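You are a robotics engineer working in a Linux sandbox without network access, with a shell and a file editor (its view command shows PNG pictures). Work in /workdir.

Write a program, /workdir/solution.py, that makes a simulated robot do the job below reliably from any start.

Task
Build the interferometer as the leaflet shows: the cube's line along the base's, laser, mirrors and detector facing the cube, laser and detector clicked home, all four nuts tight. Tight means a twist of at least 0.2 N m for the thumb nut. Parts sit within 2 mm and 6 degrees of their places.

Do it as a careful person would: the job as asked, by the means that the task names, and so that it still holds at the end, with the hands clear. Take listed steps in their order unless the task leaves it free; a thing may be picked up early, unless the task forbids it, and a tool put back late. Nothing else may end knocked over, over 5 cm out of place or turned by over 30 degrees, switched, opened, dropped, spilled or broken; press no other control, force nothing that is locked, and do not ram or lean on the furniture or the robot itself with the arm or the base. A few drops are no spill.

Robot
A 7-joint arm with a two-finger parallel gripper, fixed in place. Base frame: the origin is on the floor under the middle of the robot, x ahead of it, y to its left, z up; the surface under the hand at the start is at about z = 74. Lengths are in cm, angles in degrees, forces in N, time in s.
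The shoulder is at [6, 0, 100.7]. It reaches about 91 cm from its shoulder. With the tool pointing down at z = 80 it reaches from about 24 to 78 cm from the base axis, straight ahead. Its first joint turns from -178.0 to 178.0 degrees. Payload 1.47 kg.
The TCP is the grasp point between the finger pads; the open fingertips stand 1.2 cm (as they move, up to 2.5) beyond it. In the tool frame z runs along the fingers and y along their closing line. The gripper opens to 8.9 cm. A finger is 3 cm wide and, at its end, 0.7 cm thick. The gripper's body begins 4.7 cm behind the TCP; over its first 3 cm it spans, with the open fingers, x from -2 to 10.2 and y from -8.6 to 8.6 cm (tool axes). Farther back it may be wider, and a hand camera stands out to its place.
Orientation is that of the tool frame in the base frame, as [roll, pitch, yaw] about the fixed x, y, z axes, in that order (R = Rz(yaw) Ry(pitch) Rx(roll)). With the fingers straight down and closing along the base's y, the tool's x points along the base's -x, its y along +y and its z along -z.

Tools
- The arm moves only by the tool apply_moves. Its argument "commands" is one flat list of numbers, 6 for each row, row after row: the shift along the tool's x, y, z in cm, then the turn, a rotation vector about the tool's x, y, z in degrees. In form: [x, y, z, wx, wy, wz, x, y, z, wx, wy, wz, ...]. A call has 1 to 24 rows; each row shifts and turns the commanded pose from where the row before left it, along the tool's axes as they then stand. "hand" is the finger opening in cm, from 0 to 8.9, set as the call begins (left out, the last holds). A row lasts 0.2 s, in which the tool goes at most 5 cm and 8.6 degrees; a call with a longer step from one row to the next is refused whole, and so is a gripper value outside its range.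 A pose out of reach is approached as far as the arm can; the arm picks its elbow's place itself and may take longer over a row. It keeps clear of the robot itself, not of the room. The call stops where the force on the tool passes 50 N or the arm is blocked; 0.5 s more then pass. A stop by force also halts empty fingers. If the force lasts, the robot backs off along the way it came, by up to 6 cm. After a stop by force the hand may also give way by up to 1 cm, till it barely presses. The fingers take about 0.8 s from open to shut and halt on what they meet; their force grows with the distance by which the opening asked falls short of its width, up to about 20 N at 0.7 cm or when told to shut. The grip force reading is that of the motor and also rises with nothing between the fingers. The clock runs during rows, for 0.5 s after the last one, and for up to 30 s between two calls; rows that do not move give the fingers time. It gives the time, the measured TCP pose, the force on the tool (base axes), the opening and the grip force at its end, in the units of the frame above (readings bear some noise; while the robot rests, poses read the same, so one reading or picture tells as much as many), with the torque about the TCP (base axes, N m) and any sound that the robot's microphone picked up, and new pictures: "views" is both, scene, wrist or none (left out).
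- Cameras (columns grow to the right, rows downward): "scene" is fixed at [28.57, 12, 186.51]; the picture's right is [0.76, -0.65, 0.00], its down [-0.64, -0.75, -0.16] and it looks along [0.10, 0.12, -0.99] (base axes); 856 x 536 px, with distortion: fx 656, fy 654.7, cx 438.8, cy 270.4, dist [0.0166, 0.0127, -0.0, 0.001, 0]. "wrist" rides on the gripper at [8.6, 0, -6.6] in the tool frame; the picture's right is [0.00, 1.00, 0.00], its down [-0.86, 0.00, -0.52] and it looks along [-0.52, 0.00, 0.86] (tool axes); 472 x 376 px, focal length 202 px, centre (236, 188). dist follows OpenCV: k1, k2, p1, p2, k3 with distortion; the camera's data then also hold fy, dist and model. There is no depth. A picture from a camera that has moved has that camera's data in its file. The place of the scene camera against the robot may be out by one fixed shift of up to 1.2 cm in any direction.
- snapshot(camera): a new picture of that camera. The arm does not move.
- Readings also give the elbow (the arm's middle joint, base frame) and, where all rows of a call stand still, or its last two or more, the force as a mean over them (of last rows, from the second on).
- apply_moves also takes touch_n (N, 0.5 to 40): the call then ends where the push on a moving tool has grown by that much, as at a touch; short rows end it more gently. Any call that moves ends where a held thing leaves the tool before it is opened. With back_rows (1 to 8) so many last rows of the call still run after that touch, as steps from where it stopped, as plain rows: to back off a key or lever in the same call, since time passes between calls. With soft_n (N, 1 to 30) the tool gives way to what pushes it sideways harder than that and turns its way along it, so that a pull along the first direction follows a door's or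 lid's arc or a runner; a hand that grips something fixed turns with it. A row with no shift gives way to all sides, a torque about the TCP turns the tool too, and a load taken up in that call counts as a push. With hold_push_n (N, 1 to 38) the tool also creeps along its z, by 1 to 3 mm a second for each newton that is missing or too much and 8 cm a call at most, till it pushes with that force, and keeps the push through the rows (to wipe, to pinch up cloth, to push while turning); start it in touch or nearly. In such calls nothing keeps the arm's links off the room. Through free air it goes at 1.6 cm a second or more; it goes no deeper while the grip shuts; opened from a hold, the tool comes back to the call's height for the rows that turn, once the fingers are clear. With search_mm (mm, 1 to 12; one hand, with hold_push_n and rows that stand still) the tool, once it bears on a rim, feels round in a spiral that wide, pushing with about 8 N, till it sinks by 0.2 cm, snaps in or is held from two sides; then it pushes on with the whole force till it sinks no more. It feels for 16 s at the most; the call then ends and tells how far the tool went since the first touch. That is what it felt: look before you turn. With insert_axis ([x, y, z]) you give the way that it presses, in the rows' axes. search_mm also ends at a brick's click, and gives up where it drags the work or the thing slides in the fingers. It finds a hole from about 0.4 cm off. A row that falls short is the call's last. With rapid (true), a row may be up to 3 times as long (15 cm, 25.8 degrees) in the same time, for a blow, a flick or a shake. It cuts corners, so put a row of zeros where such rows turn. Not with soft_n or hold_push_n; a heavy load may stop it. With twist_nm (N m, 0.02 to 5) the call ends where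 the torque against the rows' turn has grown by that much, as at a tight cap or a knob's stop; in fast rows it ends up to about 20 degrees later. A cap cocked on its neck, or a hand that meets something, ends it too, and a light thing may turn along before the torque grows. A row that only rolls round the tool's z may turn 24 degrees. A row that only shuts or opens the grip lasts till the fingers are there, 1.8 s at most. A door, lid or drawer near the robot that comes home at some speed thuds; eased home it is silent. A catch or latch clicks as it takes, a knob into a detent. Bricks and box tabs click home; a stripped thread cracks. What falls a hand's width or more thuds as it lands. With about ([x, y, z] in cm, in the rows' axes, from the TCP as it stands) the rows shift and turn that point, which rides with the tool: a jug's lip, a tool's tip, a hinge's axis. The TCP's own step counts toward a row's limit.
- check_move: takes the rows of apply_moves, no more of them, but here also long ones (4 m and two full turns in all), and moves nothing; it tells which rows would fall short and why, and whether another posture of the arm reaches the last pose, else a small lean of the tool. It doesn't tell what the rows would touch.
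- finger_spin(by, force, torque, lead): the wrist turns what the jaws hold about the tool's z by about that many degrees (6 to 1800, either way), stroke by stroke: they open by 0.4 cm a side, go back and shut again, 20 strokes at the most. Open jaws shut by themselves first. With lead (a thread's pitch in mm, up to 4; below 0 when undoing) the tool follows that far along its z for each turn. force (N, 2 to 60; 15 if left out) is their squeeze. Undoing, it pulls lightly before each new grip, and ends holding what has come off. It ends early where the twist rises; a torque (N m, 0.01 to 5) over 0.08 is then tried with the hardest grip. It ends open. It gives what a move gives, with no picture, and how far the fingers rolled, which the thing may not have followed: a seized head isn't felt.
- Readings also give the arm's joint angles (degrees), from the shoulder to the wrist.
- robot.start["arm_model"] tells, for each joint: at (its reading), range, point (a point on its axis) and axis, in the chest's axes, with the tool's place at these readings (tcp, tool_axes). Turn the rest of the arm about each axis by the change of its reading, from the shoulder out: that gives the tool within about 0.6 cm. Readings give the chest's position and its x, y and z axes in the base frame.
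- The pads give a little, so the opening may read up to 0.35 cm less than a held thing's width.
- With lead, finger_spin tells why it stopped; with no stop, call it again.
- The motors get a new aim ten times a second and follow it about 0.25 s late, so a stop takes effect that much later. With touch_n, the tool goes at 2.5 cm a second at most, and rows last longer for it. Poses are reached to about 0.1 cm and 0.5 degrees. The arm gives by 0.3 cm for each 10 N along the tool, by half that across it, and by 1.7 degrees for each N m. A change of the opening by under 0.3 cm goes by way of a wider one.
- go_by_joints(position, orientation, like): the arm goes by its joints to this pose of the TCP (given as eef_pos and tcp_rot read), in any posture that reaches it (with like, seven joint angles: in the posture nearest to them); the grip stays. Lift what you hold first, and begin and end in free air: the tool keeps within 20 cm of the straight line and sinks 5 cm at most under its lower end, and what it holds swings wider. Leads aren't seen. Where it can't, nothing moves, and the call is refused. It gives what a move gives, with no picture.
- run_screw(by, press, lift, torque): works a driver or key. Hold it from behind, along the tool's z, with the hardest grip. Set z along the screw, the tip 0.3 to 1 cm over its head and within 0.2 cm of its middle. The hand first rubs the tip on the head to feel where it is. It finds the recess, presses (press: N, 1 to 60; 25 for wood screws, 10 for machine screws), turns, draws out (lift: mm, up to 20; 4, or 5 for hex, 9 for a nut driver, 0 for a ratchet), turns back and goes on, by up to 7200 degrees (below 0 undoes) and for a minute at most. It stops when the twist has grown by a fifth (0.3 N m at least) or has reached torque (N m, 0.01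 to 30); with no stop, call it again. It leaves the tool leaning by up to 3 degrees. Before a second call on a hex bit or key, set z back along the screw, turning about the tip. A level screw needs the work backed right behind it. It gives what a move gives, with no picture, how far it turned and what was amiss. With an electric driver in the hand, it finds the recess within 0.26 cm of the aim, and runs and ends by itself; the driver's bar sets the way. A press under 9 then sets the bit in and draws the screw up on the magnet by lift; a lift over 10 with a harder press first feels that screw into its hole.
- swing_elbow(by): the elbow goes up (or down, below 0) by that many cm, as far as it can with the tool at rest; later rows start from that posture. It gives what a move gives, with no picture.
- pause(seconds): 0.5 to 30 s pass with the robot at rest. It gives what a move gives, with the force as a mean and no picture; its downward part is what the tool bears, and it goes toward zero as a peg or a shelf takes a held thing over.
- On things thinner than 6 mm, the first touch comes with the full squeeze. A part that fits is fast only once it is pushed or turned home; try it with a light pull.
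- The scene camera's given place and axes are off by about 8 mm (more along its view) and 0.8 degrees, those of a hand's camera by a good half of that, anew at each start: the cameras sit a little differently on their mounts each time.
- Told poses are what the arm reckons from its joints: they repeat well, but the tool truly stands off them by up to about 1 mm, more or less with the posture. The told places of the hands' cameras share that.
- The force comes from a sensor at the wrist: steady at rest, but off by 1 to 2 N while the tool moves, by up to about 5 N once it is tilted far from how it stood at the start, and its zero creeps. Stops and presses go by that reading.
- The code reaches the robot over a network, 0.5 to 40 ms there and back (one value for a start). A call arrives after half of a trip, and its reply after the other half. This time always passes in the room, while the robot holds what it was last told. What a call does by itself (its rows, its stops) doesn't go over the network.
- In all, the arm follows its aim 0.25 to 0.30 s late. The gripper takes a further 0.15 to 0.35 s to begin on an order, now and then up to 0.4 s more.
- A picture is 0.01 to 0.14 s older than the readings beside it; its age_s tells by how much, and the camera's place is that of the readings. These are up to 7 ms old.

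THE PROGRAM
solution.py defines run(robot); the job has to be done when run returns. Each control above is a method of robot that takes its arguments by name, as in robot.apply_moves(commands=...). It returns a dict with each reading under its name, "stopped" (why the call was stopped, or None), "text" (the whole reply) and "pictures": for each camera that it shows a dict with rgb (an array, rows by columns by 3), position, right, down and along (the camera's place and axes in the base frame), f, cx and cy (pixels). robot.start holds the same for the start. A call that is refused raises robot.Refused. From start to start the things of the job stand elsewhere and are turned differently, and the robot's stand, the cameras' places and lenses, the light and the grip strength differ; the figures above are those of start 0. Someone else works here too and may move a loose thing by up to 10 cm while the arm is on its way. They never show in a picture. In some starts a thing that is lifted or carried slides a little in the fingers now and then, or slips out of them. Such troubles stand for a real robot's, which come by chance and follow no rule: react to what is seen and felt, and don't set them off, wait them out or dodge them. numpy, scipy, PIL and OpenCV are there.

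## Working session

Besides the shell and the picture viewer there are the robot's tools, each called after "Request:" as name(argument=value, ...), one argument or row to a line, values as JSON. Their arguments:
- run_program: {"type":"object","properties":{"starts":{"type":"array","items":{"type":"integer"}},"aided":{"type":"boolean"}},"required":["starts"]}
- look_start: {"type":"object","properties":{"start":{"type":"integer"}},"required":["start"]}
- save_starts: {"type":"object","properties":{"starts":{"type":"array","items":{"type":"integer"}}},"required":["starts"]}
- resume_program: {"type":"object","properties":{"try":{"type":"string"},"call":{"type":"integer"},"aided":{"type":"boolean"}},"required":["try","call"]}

Start 0 reads:
t: 0.0
eef_pos: [49.96, -2.2, 103.38]
tcp_rot: [-179.9, 0.0, -180.0]
ft_force: [0.0, 0.0, 0.0]
wrist_torque: [0.0, 0.0, 0.0]
width: 8.88
finger_force: 0.1
joint angles: [85.7, -36.1, -69.4, 112.1, -33.8, 83.7, -155.1]
elbow: [9.69, -16.12, 125.5]
chest position: [0.0, -0.01, 100.69]
chest axes: [[1.0, 0.0002, 0.0], [-0.0002, 1.0, 0.0], [0.0, 0.0, 1.0]]
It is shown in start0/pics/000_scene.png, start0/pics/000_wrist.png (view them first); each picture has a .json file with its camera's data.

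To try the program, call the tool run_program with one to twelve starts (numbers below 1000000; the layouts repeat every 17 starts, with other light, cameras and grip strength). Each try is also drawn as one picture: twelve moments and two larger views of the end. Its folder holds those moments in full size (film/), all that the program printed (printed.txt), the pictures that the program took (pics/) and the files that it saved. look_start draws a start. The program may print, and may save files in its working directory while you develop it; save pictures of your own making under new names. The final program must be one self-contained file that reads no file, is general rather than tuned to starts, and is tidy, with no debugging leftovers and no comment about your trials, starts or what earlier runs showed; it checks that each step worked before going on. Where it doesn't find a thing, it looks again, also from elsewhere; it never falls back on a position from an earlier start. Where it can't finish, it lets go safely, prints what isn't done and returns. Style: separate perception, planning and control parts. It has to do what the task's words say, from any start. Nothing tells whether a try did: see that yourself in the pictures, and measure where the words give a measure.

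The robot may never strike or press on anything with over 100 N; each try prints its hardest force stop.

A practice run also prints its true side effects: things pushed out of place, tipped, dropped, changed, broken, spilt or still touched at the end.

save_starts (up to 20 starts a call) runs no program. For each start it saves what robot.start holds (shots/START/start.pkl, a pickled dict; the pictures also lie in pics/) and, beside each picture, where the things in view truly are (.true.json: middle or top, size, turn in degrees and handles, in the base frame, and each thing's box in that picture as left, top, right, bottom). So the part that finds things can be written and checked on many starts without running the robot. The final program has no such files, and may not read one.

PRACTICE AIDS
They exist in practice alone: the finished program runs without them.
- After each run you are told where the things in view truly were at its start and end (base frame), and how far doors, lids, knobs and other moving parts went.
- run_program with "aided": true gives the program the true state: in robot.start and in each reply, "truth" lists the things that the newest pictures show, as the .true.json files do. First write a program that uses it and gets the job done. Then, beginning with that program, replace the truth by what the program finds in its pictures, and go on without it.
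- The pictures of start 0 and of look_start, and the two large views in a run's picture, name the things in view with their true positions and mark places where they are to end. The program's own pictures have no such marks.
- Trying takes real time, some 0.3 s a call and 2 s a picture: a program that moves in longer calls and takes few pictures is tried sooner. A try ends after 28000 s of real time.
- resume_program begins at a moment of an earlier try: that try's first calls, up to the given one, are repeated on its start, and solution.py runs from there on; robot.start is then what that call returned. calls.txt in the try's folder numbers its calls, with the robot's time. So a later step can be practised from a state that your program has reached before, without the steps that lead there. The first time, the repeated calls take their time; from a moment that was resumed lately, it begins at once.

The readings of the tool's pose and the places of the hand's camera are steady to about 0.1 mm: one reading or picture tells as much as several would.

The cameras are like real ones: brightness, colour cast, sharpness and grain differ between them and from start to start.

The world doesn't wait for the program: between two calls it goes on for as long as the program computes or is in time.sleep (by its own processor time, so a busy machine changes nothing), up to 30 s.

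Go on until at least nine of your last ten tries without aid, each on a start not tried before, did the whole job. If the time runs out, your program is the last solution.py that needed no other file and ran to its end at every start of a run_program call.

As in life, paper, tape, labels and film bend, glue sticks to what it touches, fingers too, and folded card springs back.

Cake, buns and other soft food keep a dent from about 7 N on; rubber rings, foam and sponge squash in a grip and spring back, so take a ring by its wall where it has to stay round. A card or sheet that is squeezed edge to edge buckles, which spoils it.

```bash
cd /workdir; ls -laR . | head -50; cat start0/pics/*.json; nproc; free -g; python3 -V
```

```text
.:
total 16
drwxr-xr-x  4 agent agent 4096 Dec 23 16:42 .
drwxr-xr-x 22 root  root  4096 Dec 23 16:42 ..
drwxr-xr-x  2 agent agent 4096 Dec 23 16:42 pics
drwxr-xr-x  3 agent agent 4096 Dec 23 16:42 start0

./pics:
total 8
drwxr-xr-x 2 agent agent 4096 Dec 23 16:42 .
drwxr-xr-x 4 agent agent 4096 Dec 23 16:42 ..

./start0:
total 12
drwxr-xr-x 3 agent agent 4096 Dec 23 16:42 .
drwxr-xr-x 4 agent agent 4096 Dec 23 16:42 ..
drwxr-xr-x 2 agent agent 4096 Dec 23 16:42 pics

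./start0/pics:
total 876
drwxr-xr-x 2 agent agent   4096 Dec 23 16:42 .
drwxr-xr-x 3 agent agent   4096 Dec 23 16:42 ..
-rw-r--r-- 1 agent agent    267 Jan  1  1970 000_scene.json
-rw-r--r-- 1 agent agent 634046 Jan  1  1970 000_scene.png
-rw-r--r-- 1 agent agent    195 Jan  1  1970 000_wrist.json
-rw-r--r-- 1 agent agent 245638 Jan  1  1970 000_wrist.png
{"position": [28.57, 12.0, 186.51], "right": [0.7596, -0.6504, 0.0], "down": [-0.6424, -0.7501, -0.157], "along": [0.1021, 0.1192, -0.9876], "f": 656.0, "cx": 438.8, "cy": 270.4, "fy": 654.7, "dist": [0.0166, 0.0127, -0.0, 0.001, 0], "model": "radial", "age_s": 0.09}{"position": [41.34, -2.22, 109.94], "right": [-0.0008, 1.0, -0.0022], "down": [0.8556, 0.0018, 0.5177], "along": [0.5177, -0.0015, -0.8556], "f": 202.4, "cx": 236.0, "cy": 188.0, "age_s": 0.089}2
               total        used        free      shared  buff/cache   available
Mem:               3           0           3           0           0           3
Swap:              0           0           0
Python 3.13.15
```

View /workdir/start0/pics/000_scene.png

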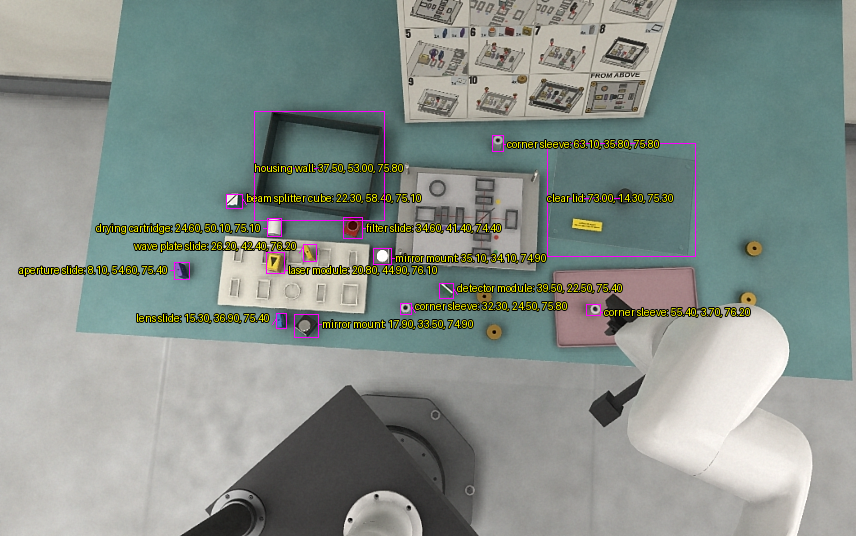

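View /workdir/start0/pics/000_wrist.png

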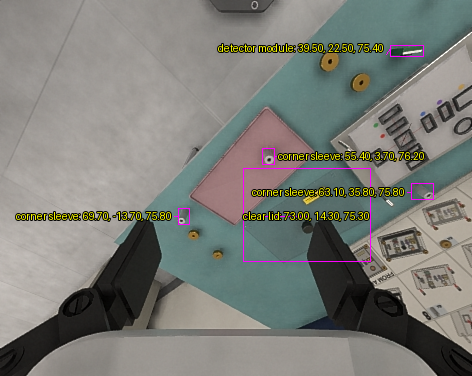

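Request:
save_starts(
  starts=[0,1,2,3,4,5,6,7,8,9,10,11,12,13,14,15,16],
)

```text
shots/0: start.pkl, pics/000_scene.true.json, pics/000_wrist.true.json
shots/1: start.pkl, pics/000_scene.true.json, pics/000_wrist.true.json
shots/2: start.pkl, pics/000_scene.true.json, pics/000_wrist.true.json
shots/3: start.pkl, pics/000_scene.true.json, pics/000_wrist.true.json
shots/4: start.pkl, pics/000_scene.true.json, pics/000_wrist.true.json
shots/5: start.pkl, pics/000_scene.true.json, pics/000_wrist.true.json
shots/6: start.pkl, pics/000_scene.true.json, pics/000_wrist.true.json
shots/7: start.pkl, pics/000_scene.true.json, pics/000_wrist.true.json
shots/8: start.pkl, pics/000_scene.true.json, pics/000_wrist.true.json
shots/9: start.pkl, pics/000_scene.true.json, pics/000_wrist.true.json
shots/10: start.pkl, pics/000_scene.true.json, pics/000_wrist.true.json
shots/11: start.pkl, pics/000_scene.true.json, pics/000_wrist.true.json
shots/12: start.pkl, pics/000_scene.true.json, pics/000_wrist.true.json
shots/13: start.pkl, pics/000_scene.true.json, pics/000_wrist.true.json
shots/14: start.pkl, pics/000_scene.true.json, pics/000_wrist.true.json
shots/15: start.pkl, pics/000_scene.true.json, pics/000_wrist.true.json
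shots/16: start.pkl, pics/000_scene.true.json, pics/000_wrist.true.json
```

Request:
look_start(
  start=1,
)

```text
t: 0.0
eef_pos: [15.45, 40.17, 99.32]
tcp_rot: [180.0, 0.0, -180.0]
ft_force: [0.0, 0.0, 0.0]
wrist_torque: [0.0, 0.0, 0.0]
width: 8.88
finger_force: 0.0
joint angles: [76.7, -11.8, 0.0, 125.2, 0.1, 66.6, -103.3]
elbow: [5.8, -0.8, 130.5]
chest position: [0.01, -0.01, 100.7]
chest axes: [[1.0, 0.0002, 0.0], [-0.0002, 1.0, 0.0], [0.0, 0.0, 1.0]]
pictures: runs/002_start1/pics/000_scene.png, runs/002_start1/pics/000_wrist.png
```

```bash
cd /workdir; ls -R shots/0 runs; cat shots/0/pics/000_scene.true.json | python3 -m json.tool --compact; echo; cat shots/0/pics/000_wrist.true.json; python3 -c "
import pickle
d=pickle.load(open('shots/0/start.pkl','rb'))
for k,v in d.items():
    if k=='pictures':
        for c,p in v.items():
            print(c,{a:(b if a!='rgb' else b.shape) for a,b in p.items()})
    else: print(k,v)
"
```

```text
runs:
002_start1

runs/002_start1:
pics

runs/002_start1/pics:
000_scene.json
000_scene.png
000_wrist.json
000_wrist.png

shots/0:
pics
start.pkl

shots/0/pics:
000_scene.json
000_scene.png
000_scene.true.json
000_wrist.json
000_wrist.png
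000_wrist.true.json
{"time_s":0.0,"things":[{"name":"beam splitter cube","centre":[22.3,58.4,75.1],"size":[2.0,2.0,2.2],"yaw":139.0,"tilt":0,"foot_top_z":[74.0,76.2],"box":[226,194,242,208]},{"name":"aperture slide","centre":[8.1,54.6,75.4],"size":[0.8,2.4,2.8],"yaw":159.0,"tilt":0,"foot_top_z":[74.0,76.8],"box":[174,262,189,279]},{"name":"lens slide","centre":[15.3,36.9,75.4],"size":[0.8,2.4,2.8],"yaw":-31.0,"tilt":0,"foot_top_z":[74.0,76.8],"box":[276,313,286,328]},{"name":"mirror mount","centre":[35.1,34.1,74.9],"size":[1.8,2.6,2.8],"yaw":-10.0,"tilt":80,"foot_top_z":[73.6,76.1],"box":[373,248,391,264]},{"name":"mirror mount","centre":[17.9,33.5,74.9],"size":[1.8,2.6,2.8],"yaw":-135.0,"tilt":80,"foot_top_z":[73.6,76.1],"box":[294,314,318,337]},{"name":"wave plate slide","centre":[26.2,42.4,76.2],"size":[0.8,2.4,2.8],"yaw":-16.0,"tilt":0,"foot_top_z":[74.8,77.6],"box":[303,244,316,261]},{"name":"filter slide","centre":[34.6,41.4,74.4],"size":[0.8,2.4,2.8],"yaw":-169.0,"tilt":90,"foot_top_z":[74.0,74.8],"box":[343,217,362,238]},{"name":"drying cartridge","centre":[24.6,50.1,75.1],"size":[2.2,2.2,2.6],"yaw":-45.0,"tilt":91,"foot_top_z":[73.8,76.3],"box":[267,218,281,236]},{"name":"housing wall","centre":[37.5,53.0,75.8],"size":[19.2,15.8,3.6],"yaw":-50.0,"tilt":0,"foot_top_z":[74.0,77.6],"box":[254,111,384,220]},{"name":"clear lid","centre":[73.0,14.3,75.3],"size":[24.0,17.0,2.7],"yaw":-49.0,"tilt":0,"foot_top_z":[74.0,76.7],"box":[547,143,695,256]},{"name":"corner sleeve","centre":[32.3,24.5,75.8],"size":[1.6,1.6,3.6],"yaw":-38.0,"tilt":0,"foot_top_z":[74.0,77.6],"box":[400,303,411,314]},{"name":"corner sleeve","centre":[63.1,35.8,75.8],"size":[1.6,1.6,3.6],"yaw":38.0,"tilt":0,"foot_top_z":[74.0,77.6],"box":[492,135,503,151]},{"name":"corner sleeve","centre":[55.4,3.7,76.2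],"size":[1.6,1.6,3.6],"yaw":-71.0,"tilt":0,"foot_top_z":[74.4,78.0],"box":[586,304,600,315]},{"name":"corner sleeve","centre":[69.7,-13.7,75.8],"size":[1.6,1.6,3.6],"yaw":-172.0,"tilt":0,"foot_top_z":[74.0,77.6]},{"name":"laser module","centre":[20.8,44.9,76.1],"size":[2.8,2.0,2.6],"yaw":-142.0,"tilt":0,"foot_top_z":[74.8,77.4],"box":[266,252,284,273]},{"name":"detector module","centre":[39.5,22.5,75.4],"size":[2.6,1.0,2.8],"yaw":-83.0,"tilt":0,"foot_top_z":[74.0,76.8],"box":[439,283,453,298]}]}

{"time_s": 0.0, "things": [{"name": "beam splitter cube", "centre": [22.3, 58.4, 75.1], "size": [2.0, 2.0, 2.2], "yaw": 139.0, "tilt": 0, "foot_top_z": [74.0, 76.2]}, {"name": "aperture slide", "centre": [8.1, 54.6, 75.4], "size": [0.8, 2.4, 2.8], "yaw": 159.0, "tilt": 0, "foot_top_z": [74.0, 76.8]}, {"name": "lens slide", "centre": [15.3, 36.9, 75.4], "size": [0.8, 2.4, 2.8], "yaw": -31.0, "tilt": 0, "foot_top_z": [74.0, 76.8]}, {"name": "mirror mount", "centre": [35.1, 34.1, 74.9], "size": [1.8, 2.6, 2.8], "yaw": -10.0, "tilt": 80, "foot_top_z": [73.6, 76.1]}, {"name": "mirror mount", "centre": [17.9, 33.5, 74.9], "size": [1.8, 2.6, 2.8], "yaw": -135.0, "tilt": 80, "foot_top_z": [73.6, 76.1]}, {"name": "wave plate slide", "centre": [26.2, 42.4, 76.2], "size": [0.8, 2.4, 2.8], "yaw": -16.0, "tilt": 0, "foot_top_z": [74.8, 77.6]}, {"name": "filter slide", "centre": [34.6, 41.4, 74.4], "size": [0.8, 2.4, 2.8], "yaw": -169.0, "tilt": 90, "foot_top_z": [74.0, 74.8]}, {"name": "drying cartridge", "centre": [24.6, 50.1, 75.1], "size": [2.2, 2.2, 2.6], "yaw": -45.0, "tilt": 91, "foot_top_z": [73.8, 76.3]}, {"name": "housing wall", "centre": [37.5, 53.0, 75.8], "size": [19.2, 15.8, 3.6], "yaw": -50.0, "tilt": 0, "foot_top_z": [74.0, 77.6]}, {"name": "clear lid", "centre": [73.0, 14.3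, 75.3], "size": [24.0, 17.0, 2.7], "yaw": -49.0, "tilt": 0, "foot_top_z": [74.0, 76.7], "box": [243, 168, 370, 261]}, {"name": "corner sleeve", "centre": [32.3, 24.5, 75.8], "size": [1.6, 1.6, 3.6], "yaw": -38.0, "tilt": 0, "foot_top_z": [74.0, 77.6]}, {"name": "corner sleeve", "centre": [63.1, 35.8, 75.8], "size": [1.6, 1.6, 3.6], "yaw": 38.0, "tilt": 0, "foot_top_z": [74.0, 77.6], "box": [411, 183, 433, 199]}, {"name": "corner sleeve", "centre": [55.4, 3.7, 76.2], "size": [1.6, 1.6, 3.6], "yaw": -71.0, "tilt": 0, "foot_top_z": [74.4, 78.0], "box": [262, 148, 274, 164]}, {"name": "corner sleeve", "centre": [69.7, -13.7, 75.8], "size": [1.6, 1.6, 3.6], "yaw": -172.0, "tilt": 0, "foot_top_z": [74.0, 77.6], "box": [178, 208, 189, 224]}, {"name": "laser module", "centre": [20.8, 44.9, 76.1], "size": [2.8, 2.0, 2.6], "yaw": -142.0, "tilt": 0, "foot_top_z": [74.8, 77.4]}, {"name": "detector module", "centre": [39.5, 22.5, 75.4], "size": [2.6, 1.0, 2.8], "yaw": -83.0, "tilt": 0, "foot_top_z": [74.0, 76.8], "box": [390, 45, 423, 56]}]}stopped None
text t: 0.0
eef_pos: [49.96, -2.2, 103.38]
tcp_rot: [-179.9, 0.0, -180.0]
ft_force: [0.0, 0.0, 0.0]
wrist_torque: [0.0, 0.0, 0.0]
width: 8.88
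finger_force: 0.1
joint angles: [85.7, -36.1, -69.4, 112.1, -33.8, 83.7, -155.1]
elbow: [9.69, -16.12, 125.5]
chest position: [0.0, -0.01, 100.69]
chest axes: [[1.0, 0.0002, 0.0], [-0.0002, 1.0, 0.0], [0.0, 0.0, 1.0]]
t 0.0
eef_pos [49.96, -2.2, 103.38]
tcp_rot [-179.9, 0.0, -180.0]
ft_force [0.0, 0.0, 0.0]
wrist_torque [0.0, 0.0, 0.0]
width 8.88
finger_force 0.1
joint angles [85.7, -36.1, -69.4, 112.1, -33.8, 83.7, -155.1]
elbow [9.69, -16.12, 125.5]
chest position [0.0, -0.01, 100.69]
chest axes [[1.0, 0.0002, 0.0], [-0.0002, 1.0, 0.0], [0.0, 0.0, 1.0]]
scene {'position': array([ 28.57,  12.  , 186.51]), 'right': array([ 0.7596, -0.6504,  0.    ]), 'down': array([-0.6424, -0.7501, -0.157 ]), 'along': array([ 0.1021,  0.1192, -0.9876]), 'f': 656.0, 'cx': 438.8, 'cy': 270.4, 'fy': 654.7, 'dist': array([ 0.0166,  0.0127, -0.    ,  0.001 ,  0.    ]), 'model': 'radial', 'age_s': 0.09, 'rgb': (536, 856, 3)}
wrist {'position': array([ 41.34,  -2.22, 109.94]), 'right': array([-8.0e-04,  1.0e+00, -2.2e-03]), 'down': array([0.8556, 0.0018, 0.5177]), 'along': array([ 0.5177, -0.0015, -0.8556]), 'f': 202.4, 'cx': 236.0, 'cy': 188.0, 'age_s': 0.089, 'rgb': (376, 472, 3)}
arm_model {'at': [85.7, -36.09, -69.37, 112.06, -33.82, 83.66, -155.08], 'range': [[-175.0, 175.0], [-116.0, 118.0], [-175.0, 175.0], [-3.0, 181.0], [-175.0, 175.0], [-95.0, 178.0], [-175.0, 175.0]], 'point': [[6.0, 0.0, 0.0], [6.0, 0.0, 0.0], [4.7, -17.21, 23.68], [9.72, -16.09, 24.77], [43.05, -5.35, 27.37], [43.05, -5.35, 27.37], [49.94, -2.17, 17.67]], 'axis': [[0.0, 0.0, 1.0], [-0.9972, 0.0751, 0.0], [-0.0442, -0.5874, 0.8081], [-0.2946, 0.7806, 0.5512], [0.9013, 0.4186, -0.1111], [-0.4215, 0.9068, -0.0024], [0.0005, -0.0024, -1.0]], 'slides': [False, False, False, False, False, False, False], 'tcp': [49.95, -2.2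, 2.69], 'tool_axes': [[-1.0, -0.0001, -0.0005], [-0.0001, 1.0, -0.0024], [0.0005, -0.0024, -1.0]]}
```

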